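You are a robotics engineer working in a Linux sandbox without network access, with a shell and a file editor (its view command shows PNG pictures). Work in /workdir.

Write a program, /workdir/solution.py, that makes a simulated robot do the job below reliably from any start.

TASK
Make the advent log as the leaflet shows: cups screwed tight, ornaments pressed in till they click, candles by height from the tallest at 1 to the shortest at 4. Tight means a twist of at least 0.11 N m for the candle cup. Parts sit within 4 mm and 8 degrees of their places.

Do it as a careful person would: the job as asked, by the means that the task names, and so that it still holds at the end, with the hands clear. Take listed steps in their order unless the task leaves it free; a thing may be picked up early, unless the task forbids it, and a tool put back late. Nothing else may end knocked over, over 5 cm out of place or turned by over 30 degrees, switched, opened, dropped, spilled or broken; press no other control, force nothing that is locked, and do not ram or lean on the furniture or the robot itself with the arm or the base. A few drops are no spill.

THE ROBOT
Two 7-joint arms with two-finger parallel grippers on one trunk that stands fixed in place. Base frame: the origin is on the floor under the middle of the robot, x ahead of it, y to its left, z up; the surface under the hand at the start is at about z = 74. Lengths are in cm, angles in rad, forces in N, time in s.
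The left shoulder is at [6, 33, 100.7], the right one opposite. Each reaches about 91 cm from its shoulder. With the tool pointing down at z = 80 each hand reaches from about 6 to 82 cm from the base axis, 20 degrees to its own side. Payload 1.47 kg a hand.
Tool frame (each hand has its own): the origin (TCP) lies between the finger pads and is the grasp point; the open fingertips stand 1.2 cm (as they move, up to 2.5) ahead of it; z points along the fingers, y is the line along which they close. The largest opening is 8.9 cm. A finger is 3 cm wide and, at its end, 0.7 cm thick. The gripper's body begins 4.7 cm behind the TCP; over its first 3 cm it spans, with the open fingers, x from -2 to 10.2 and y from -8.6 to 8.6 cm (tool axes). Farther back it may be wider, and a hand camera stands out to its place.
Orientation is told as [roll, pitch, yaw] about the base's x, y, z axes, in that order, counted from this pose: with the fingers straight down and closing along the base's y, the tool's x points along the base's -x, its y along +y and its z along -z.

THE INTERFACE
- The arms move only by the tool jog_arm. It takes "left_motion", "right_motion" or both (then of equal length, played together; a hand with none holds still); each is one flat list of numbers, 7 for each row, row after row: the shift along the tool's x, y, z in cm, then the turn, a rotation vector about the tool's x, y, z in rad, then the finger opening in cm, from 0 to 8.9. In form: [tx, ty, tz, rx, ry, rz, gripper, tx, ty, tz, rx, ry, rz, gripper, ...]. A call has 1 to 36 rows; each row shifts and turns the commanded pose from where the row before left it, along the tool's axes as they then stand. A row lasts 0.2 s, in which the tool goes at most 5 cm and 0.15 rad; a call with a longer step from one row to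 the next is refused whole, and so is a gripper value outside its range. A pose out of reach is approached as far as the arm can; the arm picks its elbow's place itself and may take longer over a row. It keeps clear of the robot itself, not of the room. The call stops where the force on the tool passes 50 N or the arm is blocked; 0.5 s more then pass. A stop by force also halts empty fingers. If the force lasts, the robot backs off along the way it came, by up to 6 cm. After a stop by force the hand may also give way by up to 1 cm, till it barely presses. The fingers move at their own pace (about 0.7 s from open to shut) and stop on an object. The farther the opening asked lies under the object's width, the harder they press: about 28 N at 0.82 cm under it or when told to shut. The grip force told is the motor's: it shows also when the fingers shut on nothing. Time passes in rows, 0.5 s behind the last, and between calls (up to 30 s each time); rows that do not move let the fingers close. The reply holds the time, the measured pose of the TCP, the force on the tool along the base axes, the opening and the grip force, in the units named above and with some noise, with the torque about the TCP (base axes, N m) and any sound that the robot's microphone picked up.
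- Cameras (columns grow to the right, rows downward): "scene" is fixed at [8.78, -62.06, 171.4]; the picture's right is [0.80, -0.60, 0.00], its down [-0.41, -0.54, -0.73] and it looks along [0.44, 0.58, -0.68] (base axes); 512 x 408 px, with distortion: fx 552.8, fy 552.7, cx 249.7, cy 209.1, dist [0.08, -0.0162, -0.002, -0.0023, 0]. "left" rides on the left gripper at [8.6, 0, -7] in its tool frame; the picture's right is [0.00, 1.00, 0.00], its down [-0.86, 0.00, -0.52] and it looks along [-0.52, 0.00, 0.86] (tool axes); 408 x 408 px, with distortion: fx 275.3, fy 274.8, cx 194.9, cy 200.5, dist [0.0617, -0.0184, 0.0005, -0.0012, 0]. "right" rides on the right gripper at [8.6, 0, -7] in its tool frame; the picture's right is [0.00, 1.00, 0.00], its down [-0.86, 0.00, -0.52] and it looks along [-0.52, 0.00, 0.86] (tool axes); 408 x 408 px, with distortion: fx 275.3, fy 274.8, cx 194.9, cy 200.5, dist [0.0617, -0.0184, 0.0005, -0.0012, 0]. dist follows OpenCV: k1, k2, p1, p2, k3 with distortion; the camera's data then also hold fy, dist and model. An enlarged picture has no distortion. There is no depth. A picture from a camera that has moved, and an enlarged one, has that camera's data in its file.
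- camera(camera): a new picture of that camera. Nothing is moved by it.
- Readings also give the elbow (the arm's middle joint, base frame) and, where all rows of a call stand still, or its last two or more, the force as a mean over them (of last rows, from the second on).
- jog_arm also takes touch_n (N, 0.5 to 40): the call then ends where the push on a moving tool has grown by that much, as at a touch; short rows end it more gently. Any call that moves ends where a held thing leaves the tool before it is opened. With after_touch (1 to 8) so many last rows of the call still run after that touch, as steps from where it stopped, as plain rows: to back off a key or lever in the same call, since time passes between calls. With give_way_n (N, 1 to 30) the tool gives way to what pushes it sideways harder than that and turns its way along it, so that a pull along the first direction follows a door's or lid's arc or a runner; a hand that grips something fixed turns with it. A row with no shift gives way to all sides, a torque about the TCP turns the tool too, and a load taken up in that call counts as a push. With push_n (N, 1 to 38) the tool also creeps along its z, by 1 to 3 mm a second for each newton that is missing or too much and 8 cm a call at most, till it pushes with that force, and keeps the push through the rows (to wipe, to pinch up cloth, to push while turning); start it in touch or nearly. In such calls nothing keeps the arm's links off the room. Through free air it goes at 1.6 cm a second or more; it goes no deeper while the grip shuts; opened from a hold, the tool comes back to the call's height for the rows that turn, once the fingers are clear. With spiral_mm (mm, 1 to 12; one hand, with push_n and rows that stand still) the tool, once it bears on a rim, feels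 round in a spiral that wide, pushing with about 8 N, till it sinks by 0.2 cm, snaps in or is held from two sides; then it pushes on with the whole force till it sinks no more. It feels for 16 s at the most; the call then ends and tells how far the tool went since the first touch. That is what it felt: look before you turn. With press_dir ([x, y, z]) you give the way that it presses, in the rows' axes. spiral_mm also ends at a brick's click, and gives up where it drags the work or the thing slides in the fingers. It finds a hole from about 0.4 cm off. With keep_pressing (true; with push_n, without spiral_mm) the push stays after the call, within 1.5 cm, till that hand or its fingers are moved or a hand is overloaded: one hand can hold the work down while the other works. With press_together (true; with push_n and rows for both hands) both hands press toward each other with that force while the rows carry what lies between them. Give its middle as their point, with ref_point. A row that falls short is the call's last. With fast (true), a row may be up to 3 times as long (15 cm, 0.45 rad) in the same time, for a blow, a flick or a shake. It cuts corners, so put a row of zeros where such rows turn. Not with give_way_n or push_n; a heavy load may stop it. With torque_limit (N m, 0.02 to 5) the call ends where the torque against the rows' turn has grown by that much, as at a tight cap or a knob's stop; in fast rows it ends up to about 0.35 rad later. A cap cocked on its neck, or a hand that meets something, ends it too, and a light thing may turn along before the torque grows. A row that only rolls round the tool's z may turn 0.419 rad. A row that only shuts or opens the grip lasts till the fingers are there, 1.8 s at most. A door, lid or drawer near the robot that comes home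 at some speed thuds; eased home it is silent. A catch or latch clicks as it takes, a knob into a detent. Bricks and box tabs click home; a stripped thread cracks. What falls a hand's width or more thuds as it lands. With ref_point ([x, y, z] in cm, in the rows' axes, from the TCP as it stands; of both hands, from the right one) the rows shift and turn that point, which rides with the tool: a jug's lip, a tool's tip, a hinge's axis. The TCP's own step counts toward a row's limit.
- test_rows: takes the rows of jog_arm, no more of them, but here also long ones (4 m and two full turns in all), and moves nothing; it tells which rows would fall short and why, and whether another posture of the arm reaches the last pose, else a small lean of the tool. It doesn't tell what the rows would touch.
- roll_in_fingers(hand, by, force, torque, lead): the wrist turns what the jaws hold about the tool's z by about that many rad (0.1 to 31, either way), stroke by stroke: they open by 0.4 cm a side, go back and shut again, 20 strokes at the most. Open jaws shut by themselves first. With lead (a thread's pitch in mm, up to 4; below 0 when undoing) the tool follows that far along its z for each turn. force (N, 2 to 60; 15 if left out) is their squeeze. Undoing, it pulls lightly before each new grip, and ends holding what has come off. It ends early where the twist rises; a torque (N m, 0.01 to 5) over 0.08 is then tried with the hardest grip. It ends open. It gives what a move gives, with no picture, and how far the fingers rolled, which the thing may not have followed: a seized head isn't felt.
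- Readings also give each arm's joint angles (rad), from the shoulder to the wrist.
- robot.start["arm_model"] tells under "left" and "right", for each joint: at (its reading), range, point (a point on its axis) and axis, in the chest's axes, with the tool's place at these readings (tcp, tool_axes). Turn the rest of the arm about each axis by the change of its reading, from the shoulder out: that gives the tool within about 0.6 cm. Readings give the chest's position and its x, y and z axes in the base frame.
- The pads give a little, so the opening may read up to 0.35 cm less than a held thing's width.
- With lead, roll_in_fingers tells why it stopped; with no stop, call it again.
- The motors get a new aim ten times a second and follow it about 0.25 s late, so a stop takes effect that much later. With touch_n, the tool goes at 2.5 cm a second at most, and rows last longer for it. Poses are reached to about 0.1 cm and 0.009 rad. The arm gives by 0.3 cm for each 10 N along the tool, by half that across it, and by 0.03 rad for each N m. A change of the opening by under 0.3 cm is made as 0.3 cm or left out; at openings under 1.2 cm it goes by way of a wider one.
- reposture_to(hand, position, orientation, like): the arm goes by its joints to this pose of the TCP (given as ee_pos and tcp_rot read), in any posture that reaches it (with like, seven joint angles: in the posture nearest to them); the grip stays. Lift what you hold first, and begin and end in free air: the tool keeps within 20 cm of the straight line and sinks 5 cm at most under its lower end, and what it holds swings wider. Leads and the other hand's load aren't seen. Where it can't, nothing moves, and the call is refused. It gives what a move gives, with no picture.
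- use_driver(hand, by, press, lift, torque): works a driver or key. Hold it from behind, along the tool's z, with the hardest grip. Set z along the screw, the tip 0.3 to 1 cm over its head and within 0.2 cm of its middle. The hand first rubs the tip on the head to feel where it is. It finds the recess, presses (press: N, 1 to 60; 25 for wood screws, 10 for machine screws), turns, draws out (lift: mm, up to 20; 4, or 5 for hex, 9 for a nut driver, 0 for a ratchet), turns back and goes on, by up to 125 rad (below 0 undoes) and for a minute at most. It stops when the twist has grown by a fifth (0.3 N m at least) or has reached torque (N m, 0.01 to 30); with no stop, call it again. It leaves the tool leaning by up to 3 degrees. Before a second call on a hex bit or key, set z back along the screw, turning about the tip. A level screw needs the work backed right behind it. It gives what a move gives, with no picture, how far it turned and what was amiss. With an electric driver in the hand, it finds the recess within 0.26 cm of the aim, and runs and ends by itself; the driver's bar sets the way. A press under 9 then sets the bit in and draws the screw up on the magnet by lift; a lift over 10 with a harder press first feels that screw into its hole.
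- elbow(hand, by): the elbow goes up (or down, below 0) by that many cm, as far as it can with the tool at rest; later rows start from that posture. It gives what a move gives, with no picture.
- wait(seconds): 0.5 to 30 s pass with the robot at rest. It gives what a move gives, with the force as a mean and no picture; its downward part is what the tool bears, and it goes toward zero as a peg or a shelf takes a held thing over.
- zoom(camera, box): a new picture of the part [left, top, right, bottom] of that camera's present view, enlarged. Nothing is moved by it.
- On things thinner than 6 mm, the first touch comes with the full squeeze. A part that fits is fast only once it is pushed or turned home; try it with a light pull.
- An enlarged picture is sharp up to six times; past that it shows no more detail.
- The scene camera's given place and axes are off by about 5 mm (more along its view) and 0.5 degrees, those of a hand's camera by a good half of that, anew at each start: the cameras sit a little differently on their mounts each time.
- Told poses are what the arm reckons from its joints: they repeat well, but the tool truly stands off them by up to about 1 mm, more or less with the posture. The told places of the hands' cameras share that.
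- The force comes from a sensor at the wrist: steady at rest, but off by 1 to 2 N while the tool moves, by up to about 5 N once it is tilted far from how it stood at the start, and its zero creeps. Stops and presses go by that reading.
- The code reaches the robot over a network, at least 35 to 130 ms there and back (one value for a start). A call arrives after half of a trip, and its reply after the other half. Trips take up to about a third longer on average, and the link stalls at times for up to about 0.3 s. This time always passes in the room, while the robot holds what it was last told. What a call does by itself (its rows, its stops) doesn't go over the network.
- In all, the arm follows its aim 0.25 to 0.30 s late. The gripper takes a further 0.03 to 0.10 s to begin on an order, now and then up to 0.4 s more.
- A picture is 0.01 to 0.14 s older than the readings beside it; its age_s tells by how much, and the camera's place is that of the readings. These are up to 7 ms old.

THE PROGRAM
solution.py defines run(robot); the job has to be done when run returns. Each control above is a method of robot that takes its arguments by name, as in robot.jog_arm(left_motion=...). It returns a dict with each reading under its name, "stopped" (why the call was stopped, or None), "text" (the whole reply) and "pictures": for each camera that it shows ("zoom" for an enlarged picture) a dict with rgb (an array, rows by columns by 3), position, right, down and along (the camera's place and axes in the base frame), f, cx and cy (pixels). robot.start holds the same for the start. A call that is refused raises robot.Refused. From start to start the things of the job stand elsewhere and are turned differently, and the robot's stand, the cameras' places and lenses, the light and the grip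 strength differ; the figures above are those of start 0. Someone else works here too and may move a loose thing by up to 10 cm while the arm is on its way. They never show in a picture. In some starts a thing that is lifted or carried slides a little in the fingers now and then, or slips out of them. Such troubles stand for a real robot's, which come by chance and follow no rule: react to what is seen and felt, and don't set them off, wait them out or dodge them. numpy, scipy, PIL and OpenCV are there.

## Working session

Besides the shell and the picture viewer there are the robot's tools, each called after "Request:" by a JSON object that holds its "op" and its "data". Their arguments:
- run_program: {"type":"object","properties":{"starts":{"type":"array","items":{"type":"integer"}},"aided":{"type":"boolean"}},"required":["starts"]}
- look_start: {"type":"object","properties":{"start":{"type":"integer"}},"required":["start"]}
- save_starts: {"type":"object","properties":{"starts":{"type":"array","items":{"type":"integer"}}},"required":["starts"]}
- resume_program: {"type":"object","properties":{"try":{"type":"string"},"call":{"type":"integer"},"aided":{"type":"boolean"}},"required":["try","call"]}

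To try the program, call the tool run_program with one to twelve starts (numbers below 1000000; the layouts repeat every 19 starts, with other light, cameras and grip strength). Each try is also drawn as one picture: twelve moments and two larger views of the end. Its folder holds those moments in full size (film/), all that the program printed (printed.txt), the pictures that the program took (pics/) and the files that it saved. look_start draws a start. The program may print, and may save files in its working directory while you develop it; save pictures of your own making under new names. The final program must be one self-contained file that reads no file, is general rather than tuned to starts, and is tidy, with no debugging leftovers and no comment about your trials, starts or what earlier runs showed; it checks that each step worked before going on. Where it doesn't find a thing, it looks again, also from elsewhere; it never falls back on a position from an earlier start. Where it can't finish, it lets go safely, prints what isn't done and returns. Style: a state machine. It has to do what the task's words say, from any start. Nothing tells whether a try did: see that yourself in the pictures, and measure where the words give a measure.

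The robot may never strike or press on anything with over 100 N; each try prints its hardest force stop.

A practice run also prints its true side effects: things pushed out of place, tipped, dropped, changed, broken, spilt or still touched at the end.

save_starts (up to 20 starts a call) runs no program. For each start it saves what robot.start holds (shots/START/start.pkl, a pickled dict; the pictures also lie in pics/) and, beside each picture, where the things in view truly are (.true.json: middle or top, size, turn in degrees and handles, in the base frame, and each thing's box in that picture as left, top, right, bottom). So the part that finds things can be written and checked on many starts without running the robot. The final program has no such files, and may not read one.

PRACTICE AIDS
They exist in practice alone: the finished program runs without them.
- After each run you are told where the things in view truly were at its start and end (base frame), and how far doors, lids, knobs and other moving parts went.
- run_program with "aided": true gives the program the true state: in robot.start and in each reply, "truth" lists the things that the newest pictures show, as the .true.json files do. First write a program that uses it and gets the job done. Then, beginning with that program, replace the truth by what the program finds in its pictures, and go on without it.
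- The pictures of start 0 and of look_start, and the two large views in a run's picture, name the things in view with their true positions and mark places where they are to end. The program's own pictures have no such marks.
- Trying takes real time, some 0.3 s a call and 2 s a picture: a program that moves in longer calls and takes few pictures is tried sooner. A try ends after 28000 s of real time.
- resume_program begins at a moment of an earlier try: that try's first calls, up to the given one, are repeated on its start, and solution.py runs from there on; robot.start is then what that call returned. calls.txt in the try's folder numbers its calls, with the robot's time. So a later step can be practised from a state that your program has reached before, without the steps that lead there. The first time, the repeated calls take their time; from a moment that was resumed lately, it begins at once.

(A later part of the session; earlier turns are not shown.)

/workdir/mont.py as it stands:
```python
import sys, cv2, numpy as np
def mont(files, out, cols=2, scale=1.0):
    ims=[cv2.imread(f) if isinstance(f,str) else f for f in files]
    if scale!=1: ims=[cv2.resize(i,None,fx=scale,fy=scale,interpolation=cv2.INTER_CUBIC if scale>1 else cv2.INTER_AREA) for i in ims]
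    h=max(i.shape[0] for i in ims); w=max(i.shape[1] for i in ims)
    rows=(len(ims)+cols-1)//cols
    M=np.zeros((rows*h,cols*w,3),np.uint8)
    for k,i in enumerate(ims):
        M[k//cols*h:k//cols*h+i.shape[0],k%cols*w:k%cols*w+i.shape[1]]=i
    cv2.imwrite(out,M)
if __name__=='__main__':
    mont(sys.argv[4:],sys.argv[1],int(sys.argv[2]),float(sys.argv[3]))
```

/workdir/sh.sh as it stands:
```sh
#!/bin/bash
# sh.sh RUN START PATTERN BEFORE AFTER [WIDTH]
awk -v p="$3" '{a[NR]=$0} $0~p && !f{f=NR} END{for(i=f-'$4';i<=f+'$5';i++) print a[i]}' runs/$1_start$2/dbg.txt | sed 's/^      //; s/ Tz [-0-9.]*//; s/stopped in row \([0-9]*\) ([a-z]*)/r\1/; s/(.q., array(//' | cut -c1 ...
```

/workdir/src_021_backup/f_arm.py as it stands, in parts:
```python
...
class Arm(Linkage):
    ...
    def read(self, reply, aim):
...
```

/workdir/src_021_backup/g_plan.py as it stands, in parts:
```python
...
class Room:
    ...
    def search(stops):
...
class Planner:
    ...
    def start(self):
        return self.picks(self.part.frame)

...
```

```bash
cd /workdir; for s in 238 265 233; do echo == $s; grep -E "^    cup|^  log \[|!!" runs/021_start$s/dbg.txt | cut -c1-70 | head -11; done; ./sh.sh 021 233 'did not stay' 26 1 170; ./sh.sh 021 235 'slipped out' 9 1 170
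```

```text
== 238
  log [63.45  4.69 78.5 ] -88.7 boards 2 leaflet [82.3   3.55 74.  ] p
    cup [61.46 24.48 77.  ] 0
    cup [66.55 36.05 77.  ] 0
    cup [ 78.11 -21.7   75.43] 86
    cup [ 72.26 -30.36  77.  ] 0
  !! grasp Trouble('the cup was not caught well')
  log [63.45  4.68 78.5 ] -88.6 boards 2 leaflet [82.3  3.4 74. ] part
    cup [66.56 36.03 77.  ] 0
    cup [ 72.25 -30.37  77.  ] 0
    cup [ 78.09 -21.68  75.44] 86
    cup [70.4  21.91 77.  ] 0
== 265
  log [56.94  0.34 78.5 ] 0.5 boards 2 leaflet [78.55 -0.8  74.  ] par
    cup [56.62 16.38 77.  ] 0
    cup [ 62.81 -26.39  77.  ] 0
    cup [54.16 29.74 77.  ] 0
    cup [ 68.54 -38.84  75.49] 84
  !! grasp Trouble('the cup was not caught well')
  log [56.93  0.34 78.5 ] 0.4 boards 2 leaflet [78.7 -0.8 74. ] parts 
    cup [54.15 29.74 77.  ] 0
    cup [63.45 19.79 77.  ] 0
    cup [ 68.48 -38.81  75.51] 83
    cup [ 62.78 -26.41  77.  ] 0
== 233
  log [60.04 -0.73 78.5 ] -5.3 boards 2 leaflet [79.  -7.7 74. ] parts
    cup [56.77 16.46 77.  ] 0
    cup [ 74.07 -21.33  75.41] 87
    cup [ 67.3  -31.93  77.  ] 0
    cup [56.15 27.34 77.  ] 0
  !! grasp Trouble('the cup was not caught well')
  log [60.02 -0.75 78.5 ] -5.4 boards 2 leaflet [79.   -7.55 74.  ] pa
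    cup [54.91 -4.99 79.9 ] 0
    cup [56.16 27.35 77.  ] 0
    cup [ 62.33 -29.42  77.  ] 0
    cup [ 74.06 -21.34  75.41] 88
#430 716 rep r  [66.77, -0.09, 84.29] [  1. -32. -51.] F [-1.1, 1.5, 0.0] w 2.75 [ 0.66,  0.9 , -0.01,  1.14, -0.61,  1.15, -1.33]))  
ALIGN t=716 cpu=53
#433 720 rep l  [61.6, 21.76, 95.93] [ -0. -36. -75.] F [-0.2, -0.2, -1.4] w 8.87 [-0.01,  0.23,  0.02,  1.9 ,  0.74,  0.98,  1.42]))  
#436 723 rep l  [72.15, 14.72, 92.89] [   0.  -36. -105.] F [-0.7, -0.5, -1.2] w 8.87 [0.06, 0.98, 0.02, 0.77, 0.6 , 1.53, 1.31]))  
  log n 10 moved [ 0.04 -0.04  0.  ] 0.16
  inhand d25 cone foot moved [ 0.09 -0.42 -0.42] axis [-0.88  1.4 ] yaw 10.3 c [67.95 -1.69 82.87] err [ 0.15 -0.19 -0.33] tilt 1.7 true 2 [12.43 13.51]
  log n 15 moved [ 0.03 -0.04  0.  ] 0.18
  inhand d26 cone foot moved [ 0.07 -0.42 -0.42] axis [-0.82  1.24] yaw 8.7 c [67.93 -1.69 82.87] err [ 0.13 -0.19 -0.33] tilt 1.5 true 2 [12.45 13.65]
#441 727 rep l  [61.65, 21.78, 95.98] [  0. -36. -75.] F [-0.2, -0.3, -1.6] w 8.87 [ 0.02,  0.23, -0.02,  1.9 ,  0.75,  0.98,  1.42]))  
  log n 19 moved [ 0.01 -0.05  0.  ] 0.16
  inhand d27 cone foot moved [ 0.1  -0.49 -0.37] axis [-1.43  3.03] yaw 8.6 c [67.93 -1.68 82.92] err [ 0.13 -0.18 -0.28] tilt 3.4 true 2 [14.75 16.52]
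#444 730 rep l  [36.0, 32.96, 105.45] [  0. -24. -20.] F [0.3, 0.5, -2.4] w 8.87 [-0.16, -0.96,  0.02,  2.65,  0.24,  1.1 ,  2.58]))  
LOWER t=730 cpu=56
#445 731 jog r  [66.69, 0.03, 83.18] [  1. -29. -51.] F [-0.1, 1.0, -0.4] w 2.75   
#446 732 jog r  [66.71, 0.02, 83.2] [  1. -29. -51.] F [-0.2, 1.0, -0.4] w 2.75   
#447 735 jog r {'touch_n': 2.5} [66.71, 0.09, 82.3] [  1. -29. -51.] F [-0.4, 1.3, 0.7] w 2.75  r8: TOUCH 
#448 736 jog r  [66.7, 0.09, 82.3] [  1. -29. -51.] F [-0.9, 0.9, 2.4] w 2.75   
#449 737 jog r  [66.69, 0.09, 82.29] [  2. -29. -51.] F [0.8, 1.7, 3.3] w 2.75   
#450 738 jog r  [66.7, 0.1, 82.29] [  1. -29. -51.] F [-1.7, 0.2, 5.3] w 2.75   
#451 738 jog r  [66.69, 0.1, 82.29] [  2. -29. -51.] F [-1.5, 0.5, 7.1] w 2.75   
#452 739 jog r  [66.69, 0.1, 82.29] [  2. -29. -51.] F [-2.2, 0.0, 8.3] w 2.75   
#453 740 jog r  [66.59, 0.03, 82.29] [  2. -29. -51.] F [-0.2, 1.2, 0.9] w 2.75   
RELEASE t=740 cpu=56
#454 742 jog r  [66.7, 0.1, 82.28] [  2. -29. -51.] F [-0.4, 0.9, 0.0] w 4.35   
#455 744 jog r  [64.32, 2.64, 88.49] [  2. -29. -51.] F [-0.4, 0.6, -0.5] w 4.35   
  confirm d28 cone NONE [-8.11  8.28]
  !! release Trouble('the cone did not stay where it was put')
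RECOVER t=744 cpu=56
APPROACH t=268 cpu=26
#174 273 rep l  [35.96, 32.94, 105.36] [ -0. -24. -20.] F [-0.2, 0.5, -0.2] w 4.05 [-0.16, -0.97,  0.02,  2.65,  0.24,  1.1 ,  2.58]))  
#175 274 jog r  [36.04, -32.94, 105.37] [  0. -24.  20.] F [0.1, -0.2, -1.1] w 4.35   
#176 278 rep r  [67.37, -22.06, 85.93] [  -0.    0. -111.] F [-0.3, -0.3, 0.2] w 4.35 [ 0.16,  0.62,  0.02,  1.49, -0.01,  1.03, -1.02]))  
  confirm d10 cup moved [0.01 0.01 0.  ] c [ 67.36 -22.04  77.  ] err [ 0.06 -0.04  0.  ] tilt 0.0 true 0 [8.17 8.87]
GRASP t=278 cpu=26
#178 282 jog r {'touch_n': 6} [67.36, -22.03, 78.83] [  -0.    0. -111.] F [-0.1, 0.0, 0.2] w 4.35   
#179 283 jog r  [67.34, -22.03, 78.82] [  -0.    0. -111.] F [0.2, -0.1, 0.3] w 2.88   
#180 285 jog r {'touch_n': 12} [67.37, -22.03, 81.28] [  -0.    0. -111.] F [0.0, 0.0, 0.0] w 0.0  r5: the held thing left the tool 
  !! grasp Trouble('the cup has slipped out')
RECOVER t=285 cpu=26
```

```bash
cd /workdir; cat t43.py; python3 t43.py 019 020 021 | tail -50 | cut -c1-200
```

```text
import glob,re,sys,numpy as np,collections
np.set_printoptions(precision=2,suppress=True,linewidth=200)
S=collections.defaultdict(list)
for d in sorted(sum((glob.glob('runs/%03d_start*'%int(r)) for r in sys.argv[1].split(',')),[])):
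    L=open(d+'/dbg.txt').read()
    for m in re.finditer(r"\nLOWER t=(\d+)[^\n]*\n((?:      #[^\n]*\n)*)([^\n]*)",L):
        plan=re.findall(r'PLAN ([a-z ]+) \[[^\n]*-> (\w+)[^\n]*lean (\d+)',L[:m.start()])[-1]
        if plan[1] not in('SLOT','hole'): continue
        lines=m[2].splitlines(); k=[i for i,l in enumerate(lines) if "touch_n': 2.5" in l]
        P=lambda l:np.array(eval(re.search(r'\[[-\d., ]+\]',l)[0])); F=lambda l:np.array(eval(re.search(r'F (\[[-\d., ]+\])',l)[1]))
        if not k: continue
        last=lines[k[-1]:]; drift=np.linalg.norm((P(last[-1])-P(lines[k[-1]-1]))[:2]); sunk=P(last[0])[2]-P(last[-1])[2]; f=max(F(l)[2] for l in last)-F(lines[k[-1]-1])[2]
        fam=plan[0].split()[-1]; S[fam].append((len(k),drift,sunk,f))
        if len(k)>1 or drift>.22: print(d[-3:],m[1],plan,'tries',len(k),'drift %.2f sunk %.2f F %.1f'%(drift,sunk,f),m[3][:12])
for f,a in S.items(): a=np.array(a); print(f,len(a),'multi',(a[:,0]>1).sum(),'touched',(a[:,2]>.1).sum(),'drift pct',np.percentile(a[:,1],[50,90,100]))
210 670 ('cone', 'hole', '83') tries 2 drift 0.14 sunk 0.53 F 5.8 RELEASE t=68
210 714 ('cone', 'SLOT', '0') tries 2 drift 0.11 sunk 0.50 F 3.8 RELEASE t=73
210 1124 ('tallest candle', 'SLOT', '14') tries 1 drift 0.31 sunk 1.17 F 13.4 RELEASE t=11
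212 236 ('cup', 'SLOT', '0') tries 4 drift 0.11 sunk 0.00 F 10.2 RELEASE t=27
213 958 ('shortest candle', 'SLOT', '0') tries 4 drift 0.19 sunk 1.08 F 12.1 RELEASE t=10
215 319 ('cup', 'SLOT', '14') tries 7 drift 0.06 sunk -2.04 F 8.9 ALIGN t=390 
216 337 ('cup', 'SLOT', '0') tries 5 drift 0.09 sunk 0.27 F 2.2 RELEASE t=38
217 583 ('cone', 'SLOT', '0') tries 6 drift 0.11 sunk 0.22 F 1.1 RELEASE t=63
217 696 ('toadstool', 'SLOT', '0') tries 4 drift 0.12 sunk 0.18 F 4.4 RELEASE t=73
218 1095 ('shortest candle', 'SLOT', '0') tries 5 drift 0.06 sunk 0.48 F 12.5 RELEASE t=11
218 1271 ('tall candle', 'SLOT', '14') tries 1 drift 0.22 sunk 1.06 F 12.3 RELEASE t=12
219 1060 ('shortest candle', 'SLOT', '0') tries 3 drift 0.27 sunk 1.26 F 12.5 RELEASE t=11
cup 49 multi 3 touched 10 drift pct [0.05 0.11 0.18]
cone 25 multi 3 touched 17 drift pct [0.08 0.13 0.16]
toadstool 24 multi 1 touched 24 drift pct [0.04 0.12 0.15]
star 12 multi 0 touched 1 drift pct [0.04 0.06 0.09]
candle 48 multi 3 touched 32 drift pct [0.11 0.19 0.31]
```

```bash
cd /workdir; cat > t49.py <<'EOF'
import glob,re,sys,numpy as np,collections
np.set_printoptions(precision=2,suppress=True,linewidth=200)
S=collections.defaultdict(list)
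for d in sorted(sum((glob.glob('runs/%03d_start*'%int(r)) for r in sys.argv[1].split(',')),[])):
    L=open(d+'/dbg.txt').read()
    for m in re.finditer(r"\nLOWER t=(\d+)[^\n]*\n((?:      #[^\n]*\n)*)([^\n]*)",L):
        plan=re.findall(r'PLAN ([a-z ]+) \[[^\n]*-> (\w+)[^\n]*lean (\d+)',L[:m.start()])[-1]
        if plan[1] not in('SLOT','hole') or not m[3].startswith('RELEASE'): continue
        lines=m[2].splitlines(); k=[i for i,l in enumerate(lines) if "touch_n': 2.5" in l]
        P=lambda l:np.array(eval(re.search(r'\[[-\d., ]+\]',l)[0])); F=lambda l:np.array(eval(re.search(r'F (\[[-\d., ]+\])',l)[1]))
        if not k: continue
        fam=plan[0].split()[-1]; depth={'cup':.5,'candle':1.6}.get(fam,.6)
        last=lines[k[-1]:]; target=P(lines[k[-1]-1])[2]-depth-.5
        rem=min(P(l)[2] for l in last)-target; f=[F(l)[2]-F(lines[k[-1]-1])[2] for l in last]
        fe=f[-2] if len(f)>1 and f[-2]>2 and f[-1]<f[-2]-1 else f[-1]
        S[fam].append((rem,fe,P(last[0])[2]-target,d[-3:],m[1],plan[2]))
for f,a in S.items():
    print(f,len(a)); 
    if f in('cone','star','cup'): print('  '.join('%.2f/%.0f'%x[:2]+('(%s %s)'%x[3:5] if x[0]>.1 else '') for x in sorted(a)))
    else: print(np.percentile([x[:3] for x in a],[0,10,50,90,100],axis=0).T)
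EOF
python3 t49.py 19,20,21; python3 t43.py 20,21
```

```text
cup 124
-0.09/-2  -0.09/-0  -0.08/0  -0.08/2  -0.06/-2  -0.06/-0  -0.06/0  -0.05/0  -0.05/-1  -0.05/-1  -0.05/-0  -0.05/0  -0.05/1  -0.05/1  -0.04/-2  -0.04/-2  -0.04/-1  -0.04/1  -0.04/1  -0.04/-5  -0.04/0  -0.04/0  -0.04/0  -0.04/1  -0.03/-1  -0.03/-1  -0.03/-1  -0.03/-0  -0.03/-0  -0.03/-0  -0.03/-0  -0.03/-0  -0.03/0  -0.03/1  -0.02/-2  -0.02/-1  -0.02/-0  -0.02/0  -0.02/1  -0.02/-2  -0.02/-2  -0.02/-1  -0.02/-1  -0.02/-1  -0.02/-1  -0.02/0  -0.02/1  -0.01/-3  -0.01/-1  -0.01/-1  -0.01/-1  -0.01/0  -0.01/2  -0.01/-0  0.00/-1  0.00/-1  0.00/-1  0.00/-0  0.00/0  0.00/0  0.00/0  0.00/2  0.00/9  0.01/-1  0.01/-1  0.01/-1  0.01/-0  0.01/-0  0.01/-1  0.01/-1  0.01/-0  0.01/-0  0.01/0  0.01/1  0.01/1  0.01/1  0.01/12  0.02/-2  0.02/-1  0.02/0  0.02/0  0.02/0  0.02/1  0.02/1  0.02/-1  0.02/-1  0.02/-0  0.02/0  0.02/0  0.03/-1  0.03/-1  0.03/-1  0.03/0  0.03/1  0.04/0  0.04/0  0.04/3  0.04/8  0.04/0  0.04/0  0.04/0  0.04/1  0.05/-2  0.05/-0  0.05/0  0.05/0  0.05/0  0.05/0  0.05/1  0.05/10  0.05/13  0.07/-0  0.07/10  0.07/-0  0.08/3  0.08/8  0.09/-0  0.09/1  0.09/10  0.10/10  0.11/1(213 91)  0.12/14(222 319)  0.13/10(212 236)  0.19/13(240 398)
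cone 71
-0.16/0  -0.15/0  -0.14/-0  -0.11/-0  -0.11/-0  -0.10/-0  -0.09/4  -0.08/0  -0.07/-0  -0.07/-0  -0.07/0  -0.07/0  -0.06/0  -0.06/0  -0.06/0  -0.06/0  -0.06/5  -0.05/-0  -0.05/0  -0.05/0  -0.04/-0  -0.04/0  -0.04/0  -0.04/8  -0.03/-0  -0.03/0  -0.03/0  -0.03/-0  -0.03/-0  -0.03/0  -0.03/0  -0.02/0  -0.02/1  -0.02/6  -0.02/-0  -0.01/-0  -0.01/0  -0.01/0  -0.01/0  -0.01/0  -0.00/-0  -0.00/-0  -0.00/0  -0.00/1  0.00/-0  0.00/0  0.01/0  0.01/0  0.01/0  0.01/0  0.01/0  0.01/0  0.01/0  0.02/-0  0.02/-0  0.03/-0  0.03/0  0.03/0  0.03/0  0.03/4  0.04/0  0.04/0  0.04/0  0.04/4  0.05/0  0.05/0  0.05/4  0.06/-0  0.06/0  0.06/0  0.19/9(233 730)
toadstool 62
[[-0.07 -0.01  0.02  0.07  0.09]
 [ 3.2   4.91  7.85 11.58 12.6 ]
 [ 0.02  0.23  0.36  0.48  0.63]]
star 29
-0.16/0  -0.13/0  -0.12/0  -0.10/-0  -0.08/-0  -0.08/0  -0.08/0  -0.06/-0  -0.06/0  -0.06/0  -0.05/-1  -0.05/-0  -0.05/0  -0.05/0  -0.05/-0  -0.04/0  -0.04/0  -0.04/0  -0.02/-0  -0.02/0  -0.01/0  -0.00/-0  0.00/0  0.01/-0  0.02/0  0.02/-1  0.02/4  0.06/-0  0.08/0
candle 116
[[-0.05  0.01  0.08  0.15  0.21]
 [-0.2   1.5   8.65 13.05 14.8 ]
 [-0.05  0.06  0.98  1.27  1.47]]
222 195 ('cup', 'SLOT', '0') tries 3 drift 0.08 sunk 0.00 F -0.7 RELEASE t=21
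222 1051 ('shortest candle', 'SLOT', '0') tries 3 drift 0.14 sunk 0.74 F 13.1 RELEASE t=11
224 722 ('cone', 'SLOT', '0') tries 2 drift 0.06 sunk 0.54 F 0.9 RELEASE t=74
224 1112 ('tall candle', 'SLOT', '14') tries 1 drift 0.24 sunk 1.34 F 12.3 RELEASE t=11
225 829 ('cone', 'SLOT', '0') tries 2 drift 0.19 sunk 0.52 F 3.8 RELEASE t=84
226 1094 ('toadstool', 'SLOT', '63') tries 7 drift 0.05 sunk 0.38 F 10.4 RELEASE t=11
227 1072 ('toadstool', 'SLOT', '0') tries 5 drift 0.04 sunk 0.32 F 4.7 RELEASE t=11
227 1485 ('toadstool', 'SLOT', '55') tries 7 drift 0.04 sunk -1.78 F 7.9 ALIGN t=1554
227 1567 ('toadstool', 'SLOT', '55') tries 7 drift 0.62 sunk 0.45 F 8.6 RELEASE t=16
235 774 ('cone', 'SLOT', '0') tries 2 drift 0.21 sunk 0.55 F 8.0 RELEASE t=79
240 398 ('cup', 'SLOT', '7') tries 3 drift 0.06 sunk 0.41 F 13.4 RELEASE t=42
245 794 ('cone', 'SLOT', '63') tries 4 drift 0.01 sunk 0.00 F 0.1 RELEASE t=82
245 1376 ('tall candle', 'SLOT', '22') tries 1 drift 0.23 sunk 1.08 F 12.7 RELEASE t=14
259 434 ('cup', 'SLOT', '7') tries 4 drift 0.06 sunk 0.00 F 0.3 RELEASE t=46
265 462 ('cup', 'SLOT', '0') tries 3 drift 0.06 sunk 0.31 F 0.3 RELEASE t=48
265 863 ('cone', 'SLOT', '75') tries 2 drift 0.08 sunk 0.46 F 5.1 RELEASE t=87
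cup 76 multi 4 touched 13 drift pct [0.05 0.09 0.21]
cone 46 multi 5 touched 25 drift pct [0.05 0.12 0.21]
toadstool 39 multi 4 touched 36 drift pct [0.05 0.09 0.62]
star 17 multi 0 touched 6 drift pct [0.03 0.09 0.14]
candle 68 multi 1 touched 36 drift pct [0.08 0.18 0.24]
```

```bash
cd /workdir; for d in runs/019_* runs/020_* runs/021_*; do echo -n "${d#runs/}:$(grep -c 'heard: snap' $d/dbg.txt) "; done; echo; cat runs/0{19,20,21}_*/dbg.txt | grep -o "heard[^]]*" | sort | uniq -c; cat > t50.py <<'EOF'
import re,sys,glob,numpy as np
for run in sys.argv[1:]:
  for d in sorted(glob.glob(f'runs/{run}_start*')):
    L=open(d+'/dbg.txt').read(); out=[]
    for m in re.finditer(r"\nSCREW t=(\d+)[^\n]*\n((?:  [^\n]*\n)*)",L):
        lines=[l for l in m[2].splitlines() if ' jog ' in l]; T=lambda l:float(re.search(r'Tz (\S+)',l)[1])
        k=[i for i,l in enumerate(lines) if 'torque_limit' in l]
        if not k: out.append('-'); continue
        i=k[-1]; yaw=lambda l:float(re.search(r'\] \[([^\]]*)\] F',l)[1].split()[2])
        j=max(x for x in k if "0.06}" in lines[x])
        tot=0
        for x in k: tot+=(yaw(lines[x-1])-yaw(lines[x])+20)%360-20
        out.append('%.2f>%.2f>%.2f>%.2f(%.1f)'%(T(lines[j-2]),T(lines[j]),T(lines[i+1]),T(lines[i+2]),np.radians(tot)))
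    print(d[5:],' '.join(out))
EOF
python3 t50.py 019 020 021
```

```text
019_start209:5 019_start210:5 019_start211:5 019_start212:5 019_start213:5 019_start214:5 019_start215:5 019_start216:5 019_start217:5 019_start218:5 019_start219:5 019_start220:5 020_start221:4 020_start222:5 020_start223:5 020_start224:5 020_start225:5 020_start226:5 020_start227:3 021_start233:5 021_start234:5 021_start235:5 021_start238:5 021_start240:5 021_start241:5 021_start242:5 021_start244:5 021_start245:5 021_start246:5 021_start259:5 021_start265:5 
    152 heard: snap'
      1 heard: thud'
019_start209 0.00>-0.05>-0.17>-0.01(18.9) 0.00>-0.11>-0.17>-0.01(19.0) -0.01>-0.10>-0.15>-0.01(18.8) 0.00>-0.12>-0.15>-0.04(18.8)
019_start210 -0.01>-0.10>-0.15>0.00(18.8) 0.00>-0.10>-0.16>0.01(18.8) -0.01>-0.06>-0.16>0.00(19.0) -0.01>-0.06>-0.21>-0.01(18.8)
019_start211 0.00>-0.03>-0.18>0.00(19.7) -0.02>-0.15>-0.15>-0.01(18.7) -0.01>-0.12>-0.21>-0.01(18.7) -0.01>-0.10>-0.17>-0.01(18.7)
019_start212 0.01>-0.04>-0.19>0.01(18.9) -0.01>-0.07>-0.15>-0.01(18.9) 0.00>-0.09>-0.15>0.00(18.8) 0.00>-0.09>-0.18>0.00(18.8)
019_start213 0.02>-0.01>-0.18>0.01(18.9) -0.03>-0.09>-0.17>-0.02(18.8) 0.00>-0.04>-0.16>-0.01(18.9) 0.01>-0.05>-0.13>0.01(18.8)
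019_start214 0.00>-0.10>-0.15>0.00(18.6) 0.01>-0.10>-0.14>0.01(18.7) 0.00>-0.10>-0.17>-0.01(18.9) 0.01>-0.08>-0.12>0.02(18.7)
019_start215 -0.01>-0.07>-0.15>0.00(19.0) 0.01>0.03>-0.17>0.01(18.8) 0.01>0.00>-0.13>0.00(18.7) 0.01>-0.07>-0.14>0.00(18.8)
019_start216 -0.01>-0.11>-0.16>-0.01(18.7) -0.01>-0.14>-0.16>-0.01(18.5) -0.03>-0.12>-0.17>-0.03(18.7) -0.02>-0.13>-0.18>-0.01(18.8)
019_start217 0.01>-0.11>-0.15>0.00(18.8) 0.01>-0.09>-0.13>0.00(18.6) 0.00>-0.08>-0.15>0.01(18.7) 0.02>-0.07>-0.19>-0.01(18.8)
019_start218 -0.02>-0.09>-0.21>0.00(19.1) 0.00>-0.08>-0.17>0.00(18.7) 0.00>-0.08>-0.19>0.00(19.0) 0.00>-0.02>-0.14>0.01(19.0)
019_start219 0.01>-0.06>-0.14>0.01(18.7) 0.02>-0.08>-0.15>0.01(18.7) 0.01>-0.07>-0.14>0.01(18.8) 0.01>-0.07>-0.14>0.01(18.8)
019_start220 0.00>-0.09>-0.18>0.00(18.7) 0.00>-0.10>-0.19>0.00(18.8) -0.01>-0.08>-0.15>0.00(18.7) 0.00>-0.16>-0.20>-0.02(18.7)
020_start221 0.00>-0.09>-0.14>0.00(19.0) 0.00>-0.01>-0.16>0.00(18.8) 0.00>-0.10>-0.15>0.00(18.6) 0.00>-0.04>-0.14>0.01(18.7)
020_start222 0.00>-0.14>-0.15>0.00(18.6) 0.00>-0.05>-0.15>0.00(18.8) 0.00>0.00>-0.16>-0.01(18.8) 0.01>-0.05>-0.13>0.00(18.7)
020_start223 -0.02>-0.06>-0.14>0.00(18.8) 0.00>-0.11>-0.16>0.00(18.6) 0.00>-0.07>-0.18>0.00(18.7) 0.00>-0.06>-0.16>-0.01(18.7)
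020_start224 0.00>-0.09>-0.15>0.01(18.7) 0.00>-0.07>-0.16>0.01(18.7) 0.00>-0.09>-0.14>0.00(18.7) 0.00>-0.10>-0.15>0.00(18.7)
020_start225 -0.01>-0.10>-0.15>-0.01(18.7) -0.01>0.02>-0.16>-0.02(18.6) -0.02>-0.05>-0.16>-0.01(18.8) -0.03>-0.11>-0.21>-0.03(18.7)
020_start226 0.01>-0.07>-0.14>0.00(18.7) -0.02>-0.07>-0.18>-0.01(18.7) -0.01>-0.08>-0.18>-0.01(18.8) 0.01>-0.09>-0.18>0.01(18.7)
020_start227 -0.01>-0.08>-0.16>-0.01(18.7) -0.01>-0.11>-0.16>-0.02(18.7) -0.02>-0.11>-0.20>-0.01(18.7) -0.02>-0.15>-0.18>-0.01(18.7)
021_start233 -0.01>-0.04>-0.15>-0.01(19.0) 0.00>-0.04>-0.15>0.01(18.8) 0.00>-0.07>-0.16>0.00(18.7) -0.01>-0.03>-0.14>0.00(19.1)
021_start234 -0.01>-0.07>-0.15>0.00(18.7) 0.00>-0.10>-0.17>0.00(18.8) 0.00>-0.08>-0.16>-0.01(18.7) 0.01>-0.08>-0.16>0.01(18.9)
021_start235 0.01>-0.07>-0.15>0.02(18.7) 0.02>0.11>-0.16>0.02(18.9) 0.00>-0.07>-0.17>0.00(18.7) 0.01>-0.02>-0.15>0.02(18.8)
021_start238 -0.01>-0.09>-0.17>-0.01(18.7) -0.02>-0.14>-0.16>-0.01(18.6) -0.01>-0.07>-0.18>-0.02(18.9) -0.01>-0.04>-0.16>-0.02(18.6)
021_start240 -0.02>-0.11>-0.16>-0.01(18.8) -0.01>-0.03>-0.16>-0.01(18.9) -0.01>-0.14>-0.17>-0.02(18.5) 0.00>-0.04>-0.13>-0.01(19.0)
021_start241 0.00>-0.01>-0.15>0.01(18.8) 0.00>-0.13>-0.16>0.00(18.6) 0.01>-0.12>-0.14>0.01(18.8) 0.01>-0.16>-0.17>0.00(18.6)
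021_start242 0.02>-0.10>-0.14>0.02(18.8) 0.01>-0.10>-0.17>0.01(18.6) 0.01>-0.07>-0.13>0.01(18.8) 0.00>-0.07>-0.14>0.01(18.7)
021_start244 -0.01>-0.11>-0.16>-0.01(18.6) -0.01>-0.19>-0.18>-0.02(18.6) -0.03>-0.14>-0.17>-0.02(18.7) -0.02>-0.07>-0.17>-0.02(18.9)
021_start245 0.00>-0.12>-0.15>0.00(18.6) 0.00>-0.07>-0.14>0.01(18.6) 0.01>-0.05>-0.14>0.01(18.9) 0.01>-0.08>-0.14>0.02(18.8)
021_start246 0.01>-0.08>-0.15>-0.01(18.6) 0.00>-0.09>-0.15>0.00(18.8) 0.00>-0.05>-0.17>0.00(18.8) 0.01>-0.12>-0.17>0.00(18.6)
021_start259 0.01>-0.12>-0.14>0.00(18.6) 0.00>-0.06>-0.15>0.01(18.7) -0.01>-0.08>-0.14>0.00(18.7) 0.01>-0.08>-0.13>0.02(18.7)
021_start265 0.01>-0.05>-0.13>0.01(18.9) 0.02>-0.08>-0.14>0.01(18.7) 0.01>-0.12>-0.16>0.01(18.7) 0.01>-0.08>-0.17>0.01(18.8)
```

```bash
cd /workdir; grep -l thud runs/0{19,20,21}_*/dbg.txt; for s in 238 240; do grep -E "^    star|star.*(examine|PLAN|!!)|(examine|PLAN|!!).*star|FAILED" runs/021_start$s/dbg.txt | cut -c1-200; ls runs/021_start$s/*examfail*; done; python3 mont.py /tmp/m.png 1 1 runs/021_start238/*examfail*.jpg runs/021_start240/*examfail*.jpg
```

```text
runs/019_start209/dbg.txt
    star [69.89 -5.2  76.26] 78
    star [69.86 -5.23 76.27] 78
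  examine d41 star c [67.97 -7.2  75.71] err [-0.03 -0.1   0.01] tilt 77.7 true 78 [24.05 25.1 ]
  PLAN star [70. -5. 76.] 78 right -> lie [ 38.4 -23.9  74.5] lean 83 w 0.55 hold [2.02 0.   4.35] cost 7.0 = 5.7 0.8 0.5
  examine FAILED d43 [-0.85 50.03]
  !! choose Trouble('the star is not where it was')
    star [ 42.58 -16.73  74.71] 94
  examine d44 star c [ 41.08 -19.27  74.73] err [-0.12 -0.07  0.03] tilt 92.9 true 93 [25.9  26.89]
  PLAN star [ 43. -17.  75.] 93 right -> SLOT [63.3  4.8 77.9] lean 83 w 4.87 hold [2.29 0.   8.7 ] cost 10.9 = 6.5 1.4 2.8
runs/021_start238/d043_examfail_star.jpg
    star [ 69.24 -15.06  76.33] 78
    star [ 69.4  -15.74  76.19] 77
  examine FAILED d38 [13.69 43.81]
  !! choose Trouble('the star is not where it was')
    star [ 69.46 -15.56  75.36] 85
  examine d39 star c [ 66.56 -15.22  75.11] err [ 0.06 -0.02  0.01] tilt 85.8 true 85 [25.49 26.49]
    star [ 67.71 -14.01  74.56] 93
  examine d40 star c [ 64.73 -13.8   74.67] err [-0.07 -0.   -0.03] tilt 92.2 true 93 [26.9  28.33]
    star [ 60.07 -14.51  74.74] 91
  examine d41 star c [ 57.58 -12.85  74.66] err [-0.02  0.05 -0.04] tilt 92.3 true 93 [21.9  24.73]
    star [ 56.78 -14.49  74.69] 91
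  examine d42 star c [ 54.37 -12.71  74.65] err [-0.03  0.09 -0.05] tilt 92.3 true 93 [21.38 24.68]
  PLAN star [ 57. -14.  75.] 92 right -> lie [ 36.2 -16.2  75. ] lean 92 w 1.55 hold [2.15 0.   1.62] cost 7.7 = 6.5 0.5 0.7
  examine d44 star c [ 40.17 -19.98  74.61] err [ 0.07  0.02 -0.09] tilt 92.2 true 93 [23.71 24.89]
  PLAN star [ 42. -22.  75.] 92 right -> SLOT [63.  -1.6 77.9] lean 83 w 4.87 hold [2.24 0.   9.09] cost 11.7 = 6.1 1.4 3.9
runs/021_start240/d038_examfail_star.jpg
```

View /tmp/m.png

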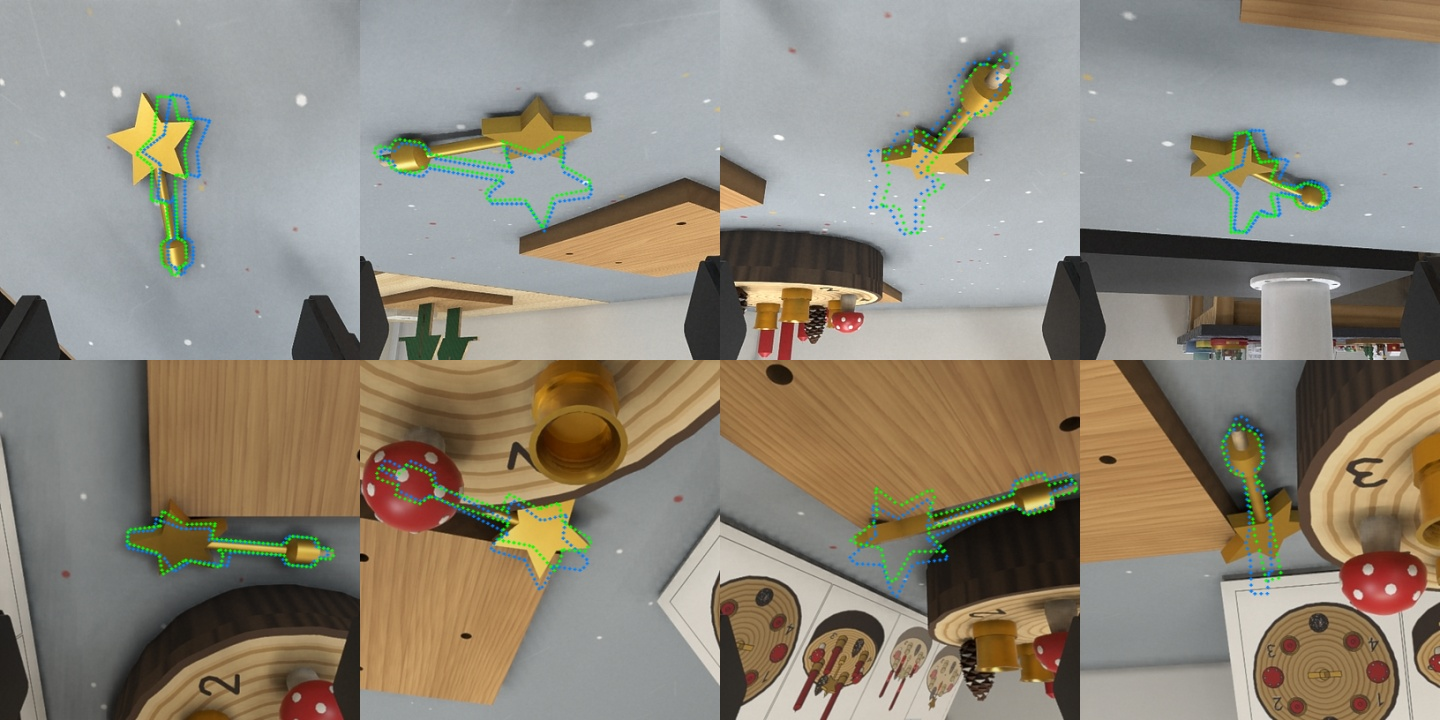

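```bash
cd /workdir; ./sh.sh 021 238 'examine FAILED' 30 0 170; ./sh.sh 019 209 'thud' 12 6 170
```

```text
#601 932 rep l  [36.02, 32.93, 105.38] [ -0. -24. -20.] F [0.1, 0.6, 0.0] w 0.0 [-0.16, -0.96,  0.02,  2.65,  0.24,  1.09,  2.58]))  
#602 935 rep r  [67.97, -12.28, 83.38] [  0. -36.  75.] F [-1.1, 0.6, -0.8] w 4.75 [0.19, 0.63, 0.  , 1.67, 0.88, 0.75, 1.39]))  
#603 936 jog r  [67.95, -12.28, 83.4] [  0. -36.  75.] F [-1.1, 0.6, -0.7] w 8.88   
#605 939 rep r  [70.05, -5.18, 86.46] [   0.    9. -165.] F [0.1, -0.3, 0.3] w 8.88 [ 0.41,  0.78,  0.01,  1.25, -0.04,  0.96,  0.18]))  
  examine d41 star c [67.97 -7.2  75.71] err [-0.03 -0.1   0.01] tilt 77.7 true 78 [24.05 25.1 ]
  PLAN star [70. -5. 76.] 78 right -> lie [ 38.4 -23.9  74.5] lean 83 w 0.55 hold [2.02 0.   4.35] cost 7.0 = 5.7 0.8 0.5
APPROACH t=939 cpu=65
#607 943 rep l  [36.03, 32.91, 105.39] [ -0. -24. -20.] F [0.0, 0.6, 0.0] w 0.0 [-0.16, -0.96,  0.02,  2.65,  0.24,  1.1 ,  2.58]))  
#608 944 jog r  [69.97, -5.18, 86.49] [   0.    9. -165.] F [-0.1, -0.2, 0.4] w 2.08   
#609 946 rep r  [67.96, -9.98, 84.19] [ -12.    5. -131.] F [-0.2, 0.4, -0.2] w 2.08 [ 0.28,  0.82,  0.01,  1.2 ,  0.24,  1.16, -0.68]))  
  confirm d42 star moved [ 0.01  0.   -0.  ] c [67.98 -7.21 75.72] err [-0.02 -0.11  0.02] tilt 77.6 true 78 [10.17 10.71]
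GRASP t=946 cpu=65
#611 950 jog r {'touch_n': 6} [67.28, -8.55, 77.37] [ -12.    5. -131.] F [-0.3, 0.5, 0.1] w 2.08   
#612 951 jog r  [67.28, -8.56, 77.37] [ -12.    5. -131.] F [-0.3, 0.4, 0.4] w 0.6   
#613 952 jog r {'touch_n': 12} [67.25, -8.54, 79.8] [ -12.    5. -131.] F [-0.2, 0.3, 0.0] w 0.6   
CARRY t=952 cpu=65
#614 955 rep r  [41.27, -21.39, 79.77] [ -12.    5. -131.] F [-0.4, 0.7, -0.2] w 0.6 [ 0.17,  0.04,  0.06,  2.55,  0.38,  0.64, -0.95]))  
LOWER t=955 cpu=65
#615 956 jog r  [41.33, -21.36, 77.79] [ -12.    5. -131.] F [-0.5, 0.4, 0.1] w 0.6   
#616 958 jog r {'touch_n': 3} [41.36, -21.39, 77.36] [ -12.    5. -131.] F [-0.4, 0.2, 0.5] w 0.6  r6: TOUCH 
RELEASE t=958 cpu=65
#617 959 jog r  [41.36, -21.39, 77.36] [ -12.    5. -131.] F [-0.4, 0.4, 0.2] w 1.99   
#618 961 jog r  [41.95, -22.82, 84.11] [ -12.    6. -131.] F [-0.5, 0.2, -0.2] w 1.99   
CHOOSE t=961 cpu=66
#619 962 rep l  [36.03, 32.91, 105.39] [ -0. -24. -20.] F [0.0, 0.7, 0.0] w 0.0 [-0.16, -0.96,  0.02,  2.65,  0.24,  1.1 ,  2.58]))  
#620 963 jog r  [41.95, -22.83, 84.17] [ -12.    6. -131.] F [-0.4, 0.4, 0.0] w 8.88   
#622 966 rep r  [38.72, -12.71, 86.48] [  0. -36. -45.] F [2.1, -0.7, 0.7] w 8.88 [ 0.74, -0.07,  0.11,  2.5 , -0.81,  0.93, -0.93]))  
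#623 967 rep r  [38.77, -12.7, 83.43] [  0. -36. -45.] F [2.0, -0.9, 0.7] w 8.88 [ 0.73,  0.02,  0.11,  2.51, -0.88,  0.87, -0.85]))  
#625 970 rep r  [42.05, -25.08, 83.46] [ -0. -36.  75.] F [-1.1, 0.7, -1.0] w 8.88 [ 0.07, -0.11, -0.1 ,  2.67,  1.03,  0.71,  0.95]))  
#627 973 rep r  [51.0, -15.97, 83.48] [   0.  -36. -165.] F [1.5, 1.0, 1.1] w 8.88 [0.33, 0.71, 0.01, 1.42, 0.04, 1.64, 0.07]))  
  examine FAILED d43 [-0.85 50.03]
CHOOSE t=384 cpu=25
  PLAN cup [58. 41. 77.] 0 left -> SLOT [70.9  2.  78.8] lean 7 w 2.9 hold [0.07 0.   3.3 ] cost 0.8 = 0.6 0.0 0.0
APPROACH t=384 cpu=26
#253 385 rep r  [36.05, -32.94, 105.42] [ -0. -24.  20.] F [-0.2, 0.3, -0.3] w 4.35 [-0.16, -0.96,  0.03,  2.65,  0.24,  1.1 ,  2.58]))  
#254 387 jog l  [61.13, 11.16, 86.48] [  0.   0. -49.] F [0.3, 0.0, -0.4] w 4.42   
#255 392 rep l  [57.31, 41.73, 85.84] [  0.   7. 131.] F [0.4, -0.3, -0.3] w 4.42 [-0.24,  0.26,  0.04,  2.06,  0.14,  0.77, -1.16]))  
  confirm d13 cup moved [-0.02 -0.01  0.  ] c [57.86 41.03 77.  ] err [-0.04  0.03  0.  ] tilt 0.0 true 0 [8.52 8.6 ]
GRASP t=392 cpu=26
#257 395 jog l {'touch_n': 6} [57.83, 41.06, 78.88] [  0.   7. 131.] F [0.3, -0.2, -0.3] w 4.42   
#258 397 jog l  [57.84, 41.06, 78.9] [  0.   7. 131.] F [0.3, 0.0, -0.1] w 2.88   
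#259 398 jog l {'touch_n': 12} [57.82, 41.13, 81.3] [  0.   7. 131.] F [0.3, 0.0, -0.9] w 2.88   
CARRY t=398 cpu=26
#260 400 rep l  [57.82, 41.22, 96.26] [  0.   8. 131.] F [0.2, 0.0, -0.2] w 0.0 [-0.24,  0.14,  0.04,  1.9 ,  0.13,  1.04, -1.11])) stopped (left): the held thing left th
  !! carry Trouble('the left arm was stopped on its way')
RECOVER t=400 cpu=26
SURVEY t=400 cpu=26
#261 401 rep r  [36.05, -32.94, 105.42] [ -0. -24.  20.] F [0.0, 0.4, -0.3] w 4.35 [-0.16, -0.96,  0.03,  2.65,  0.24,  1.1 ,  2.58]))  
#262 406 rep l  [49.03, 26.78, 103.55] [  0.   3. -30.] F [0.5, 0.2, -0.1] w 0.0 [ 0.12, -0.1 ,  0.04,  1.95, -0.02,  1.35,  2.78]))  
#263 407 jog l  [49.04, 26.76, 103.56] [  0.   3. -30.] F [0.3, 0.0, -0.3] w 8.9   
```

```bash
cd /workdir; grep -E "^    star|star.*(examine|PLAN|!!)|(examine|PLAN|!!).*star|FAILED|NUDGE" runs/021_start241/dbg.txt | cut -c1-200; echo; sed -n 50,69p runs/021_start242/dbg.txt | cut -c1-230; echo; sed -n 566,590p runs/021_start242/dbg.txt | cut -c1-230; cat runs/0{19,20,21}_*/dbg.txt | grep -c REFUSED;  grep -c REFUSED runs/021_*/dbg.txt | tr '\n' ' '
```

```text
    star [ 85.63 -24.19  74.52] 93
  examine d41 star c [ 88.44 -24.62  74.5 ] err [ 5.34  0.98 -0.2 ] tilt 89.3 true 93 [18.4  44.47]
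NUDGE t=878 cpu=54
  !! nudge Trouble('no way to take the star')
    star [ 85.55 -24.21  74.58] 94
  examine d42 star c [ 83.07 -25.59  74.68] err [-0.03  0.01 -0.02] tilt 92.8 true 93 [24.15 25.48]
  PLAN star [ 86. -24.  75.] 93 right -> lie [ 47.8 -23.8  75. ] lean 103 w 1.55 hold [2.1  0.   1.22] cost 8.8 = 6.5 1.2 0.9
  examine d44 star c [ 44.09 -20.06  74.65] err [-0.01 -0.06 -0.05] tilt 92.4 true 93 [23.47 26.06]
  PLAN star [ 42. -18.  75.] 92 right -> SLOT [64.8  3.8 77.9] lean 75 w 4.87 hold [2.33 0.   9.02] cost 11.5 = 6.4 2.0 2.9

      #64 80 rep l  [46.7, 27.19, 104.98] [  -0.   56. -179.] F [-1.7, 2.2, -0.7] Tz -0.27 w 4.45 ('q', array([ 0.6 , -0.49,  0.  ,  2.59,  1.85, -0.52, -1.52]))  
  REFUSED reposture_to left [ 0.51  0.65  0.    3.12  0.43 -1.55  0.3 ] it found no way there; nothing moved
      #65 82 rep l  [46.7, 34.64, 93.77] [-40.  56. 163.] F [-2.4, 2.9, -0.2] Tz -0.48 w 4.45 ('q', array([ 0.54,  0.08,  0.02,  2.85,  1.14, -1.04, -0.61]))  
  REFUSED reposture_to left [ 0.51  0.65  0.    3.12  0.43 -1.55  0.3 ] it found no way there; nothing moved
      #66 84 rep l  [46.75, 34.67, 99.8] [-40.  56. 163.] F [-1.9, 2.8, -0.4] Tz -0.44 w 4.45 ('q', array([ 0.55, -0.14,  0.04,  2.77,  1.37, -0.95, -0.96]))  
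  REFUSED reposture_to left [ 0.51  0.65  0.    3.12  0.43 -1.55  0.3 ] it found no way there; nothing moved
      #67 85 rep l  [46.8, 34.55, 105.8] [-40.  56. 163.] F [-2.0, 2.7, -0.6] Tz -0.44 w 4.45 ('q', array([ 0.55, -0.28,  0.05,  2.62,  1.59, -0.92, -1.32]))  
  REFUSED reposture_to left [ 0.51  0.65  0.    3.12  0.43 -1.55  0.3 ] it found no way there; nothing moved
      #68 87 rep l  [47.26, 33.23, 95.15] [-54.  60. 147.] F [-2.6, 3.8, -0.9] Tz -0.62 w 4.45 ('q', array([ 0.5 ,  0.19,  0.05,  2.87,  1.01, -1.24, -0.52]))  
  REFUSED reposture_to left [ 0.51  0.65  0.    3.12  0.43 -1.55  0.3 ] it found no way there; nothing moved
      #69 88 rep l  [47.26, 33.28, 110.15] [-54.  60. 147.] F [-2.2, 3.2, -0.4] Tz -0.54 w 4.45 ('q', array([ 0.53, -0.33,  0.09,  2.64,  1.47, -0.98, -1.3 ]))  
  REFUSED reposture_to left [ 0.51  0.65  0.    3.12  0.43 -1.55  0.3 ] it found no way there; nothing moved
      #70 90 rep l  [47.76, 31.32, 96.59] [-57.  63. 140.] F [-2.2, 3.4, -0.5] Tz -0.57 w 4.45 ('q', array([ 0.48,  0.17,  0.09,  2.87,  0.95, -1.27, -0.5 ]))  
  REFUSED reposture_to left [ 0.51  0.65  0.    3.12  0.43 -1.55  0.3 ] it found no way there; nothing moved
      #71 92 rep l  [47.75, 31.28, 111.67] [-58.  62. 140.] F [-2.1, 3.3, -0.7] Tz -0.55 w 4.45 ('q', array([ 0.52, -0.34,  0.14,  2.64,  1.41, -0.96, -1.27]))  
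  REFUSED reposture_to left [ 0.51  0.65  0.    3.12  0.43 -1.55  0.3 ] it found no way there; nothing moved
      #72 94 rep l  [47.94, 30.03, 96.64] [-56.  63. 140.] F [-2.2, 3.1, 0.0] Tz -0.5 w 4.45 ('q', array([ 0.46,  0.16,  0.12,  2.88,  0.93, -1.26, -0.5 ]))  
  REFUSED reposture_to left [ 0.51  0.65  0.    3.12  0.43 -1.55  0.3 ] it found no way there; nothing moved
  !! approach Trouble('no free way for the left arm')
RECOVER t=94 cpu=15

      #567 807 jog l {'touch_n': 12} [43.85, -7.19, 79.1] [ -0.  61. 125.] F [0.5, 2.7, -0.5] Tz -0.25 w 2.82   
CARRY t=807 cpu=67
      #568 808 rep l  [43.84, -7.09, 101.05] [  0.  61. 126.] F [0.6, 2.8, 0.3] Tz -0.27 w 2.82 ('q', array([ 0.55, -0.01,  0.06,  2.52, -0.64, -0.51,  0.41]))  
  REFUSED reposture_to left [ 0.63  0.91  0.    1.11 -0.81  1.33 -1.17] it found no way there; nothing moved
  REFUSED reposture_to left [ 0.59  0.45  0.03  1.81 -0.73  0.41 -0.38] it found no way there; nothing moved
      #569 810 rep l  [43.93, -7.04, 104.09] [  0.  61. 126.] F [0.4, 2.7, -0.5] Tz -0.24 w 2.82 ('q', array([ 0.55, -0.07,  0.02,  2.45, -0.9 , -0.44,  0.66]))  
  REFUSED reposture_to left [ 0.63  0.91  0.    1.11 -0.81  1.33 -1.17] it found no way there; nothing moved
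  REFUSED reposture_to left [ 0.59  0.42  0.01  1.78 -0.85  0.45 -0.25] it found no way there; nothing moved
      #570 811 rep l  [43.99, -6.99, 107.11] [  0.  61. 126.] F [0.2, 2.6, -0.3] Tz -0.21 w 2.82 ('q', array([ 0.59, -0.1 , -0.06,  2.33, -1.28, -0.38,  1.04]))  
  REFUSED reposture_to left [ 0.63  0.95  0.    1.12 -0.82  1.3  -1.13] it found no way there; nothing moved
  REFUSED reposture_to left [ 0.61  0.43 -0.03  1.72 -1.05  0.46 -0.04] it found no way there; nothing moved
  REFUSED reposture_to left [ 0.65  0.83  0.    0.93 -0.78  1.53 -1.34] it found no way there; nothing moved
  REFUSED reposture_to left [ 0.62  0.37 -0.03  1.63 -1.03  0.57 -0.15] it found no way there; nothing moved
      #571 812 rep l  [43.98, -7.04, 110.11] [  0.  62. 126.] F [0.4, 2.7, -0.2] Tz -0.24 w 2.82 ('q', array([ 0.59, -0.11, -0.07,  2.15, -1.73, -0.38,  1.52]))  
  REFUSED reposture_to left [ 0.63  0.95  0.    1.12 -0.82  1.3  -1.13] it found no way there; nothing moved
  REFUSED reposture_to left [ 0.61  0.42 -0.04  1.64 -1.27  0.46  0.19] it found no way there; nothing moved
  REFUSED reposture_to left [ 0.65  0.83  0.    0.93 -0.78  1.53 -1.34] it found no way there; nothing moved
  REFUSED reposture_to left [ 0.62  0.36 -0.04  1.54 -1.25  0.58  0.09] it found no way there; nothing moved
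  REFUSED reposture_to left [ 0.72  0.61  0.    1.54 -0.8   1.29 -1.02] it found no way there; nothing moved
  REFUSED reposture_to left [ 0.65  0.25 -0.04  1.85 -1.27  0.46  0.25] it found no way there; nothing moved
  REFUSED reposture_to left [ 0.74  0.7   0.    1.12 -0.82  1.3  -1.13] it found no way there; nothing moved
  REFUSED reposture_to left [ 0.67  0.3  -0.04  1.64 -1.27  0.46  0.19] it found no way there; nothing moved
  !! carry Trouble('no free way for the left arm')
RECOVER t=812 cpu=68
      #572 815 jog l {'touch_n': 12} [43.93, -7.0, 112.47] [  0.  61. 126.] F [0.1, 2.6, -0.2] Tz -0.2 w 2.82   
148
runs/021_start233/dbg.txt:2 runs/021_start234/dbg.txt:1 runs/021_start235/dbg.txt:1 runs/021_start238/dbg.txt:0 runs/021_start240/dbg.txt:0 runs/021_start241/dbg.txt:1 runs/021_start242/dbg.txt:29 runs/021_start244/dbg.txt:2 runs/021_start245/dbg.txt:1 runs/021_start246/dbg.txt:2 runs/021_start259/dbg.txt:0 runs/021_start265/dbg.txt:2 
```

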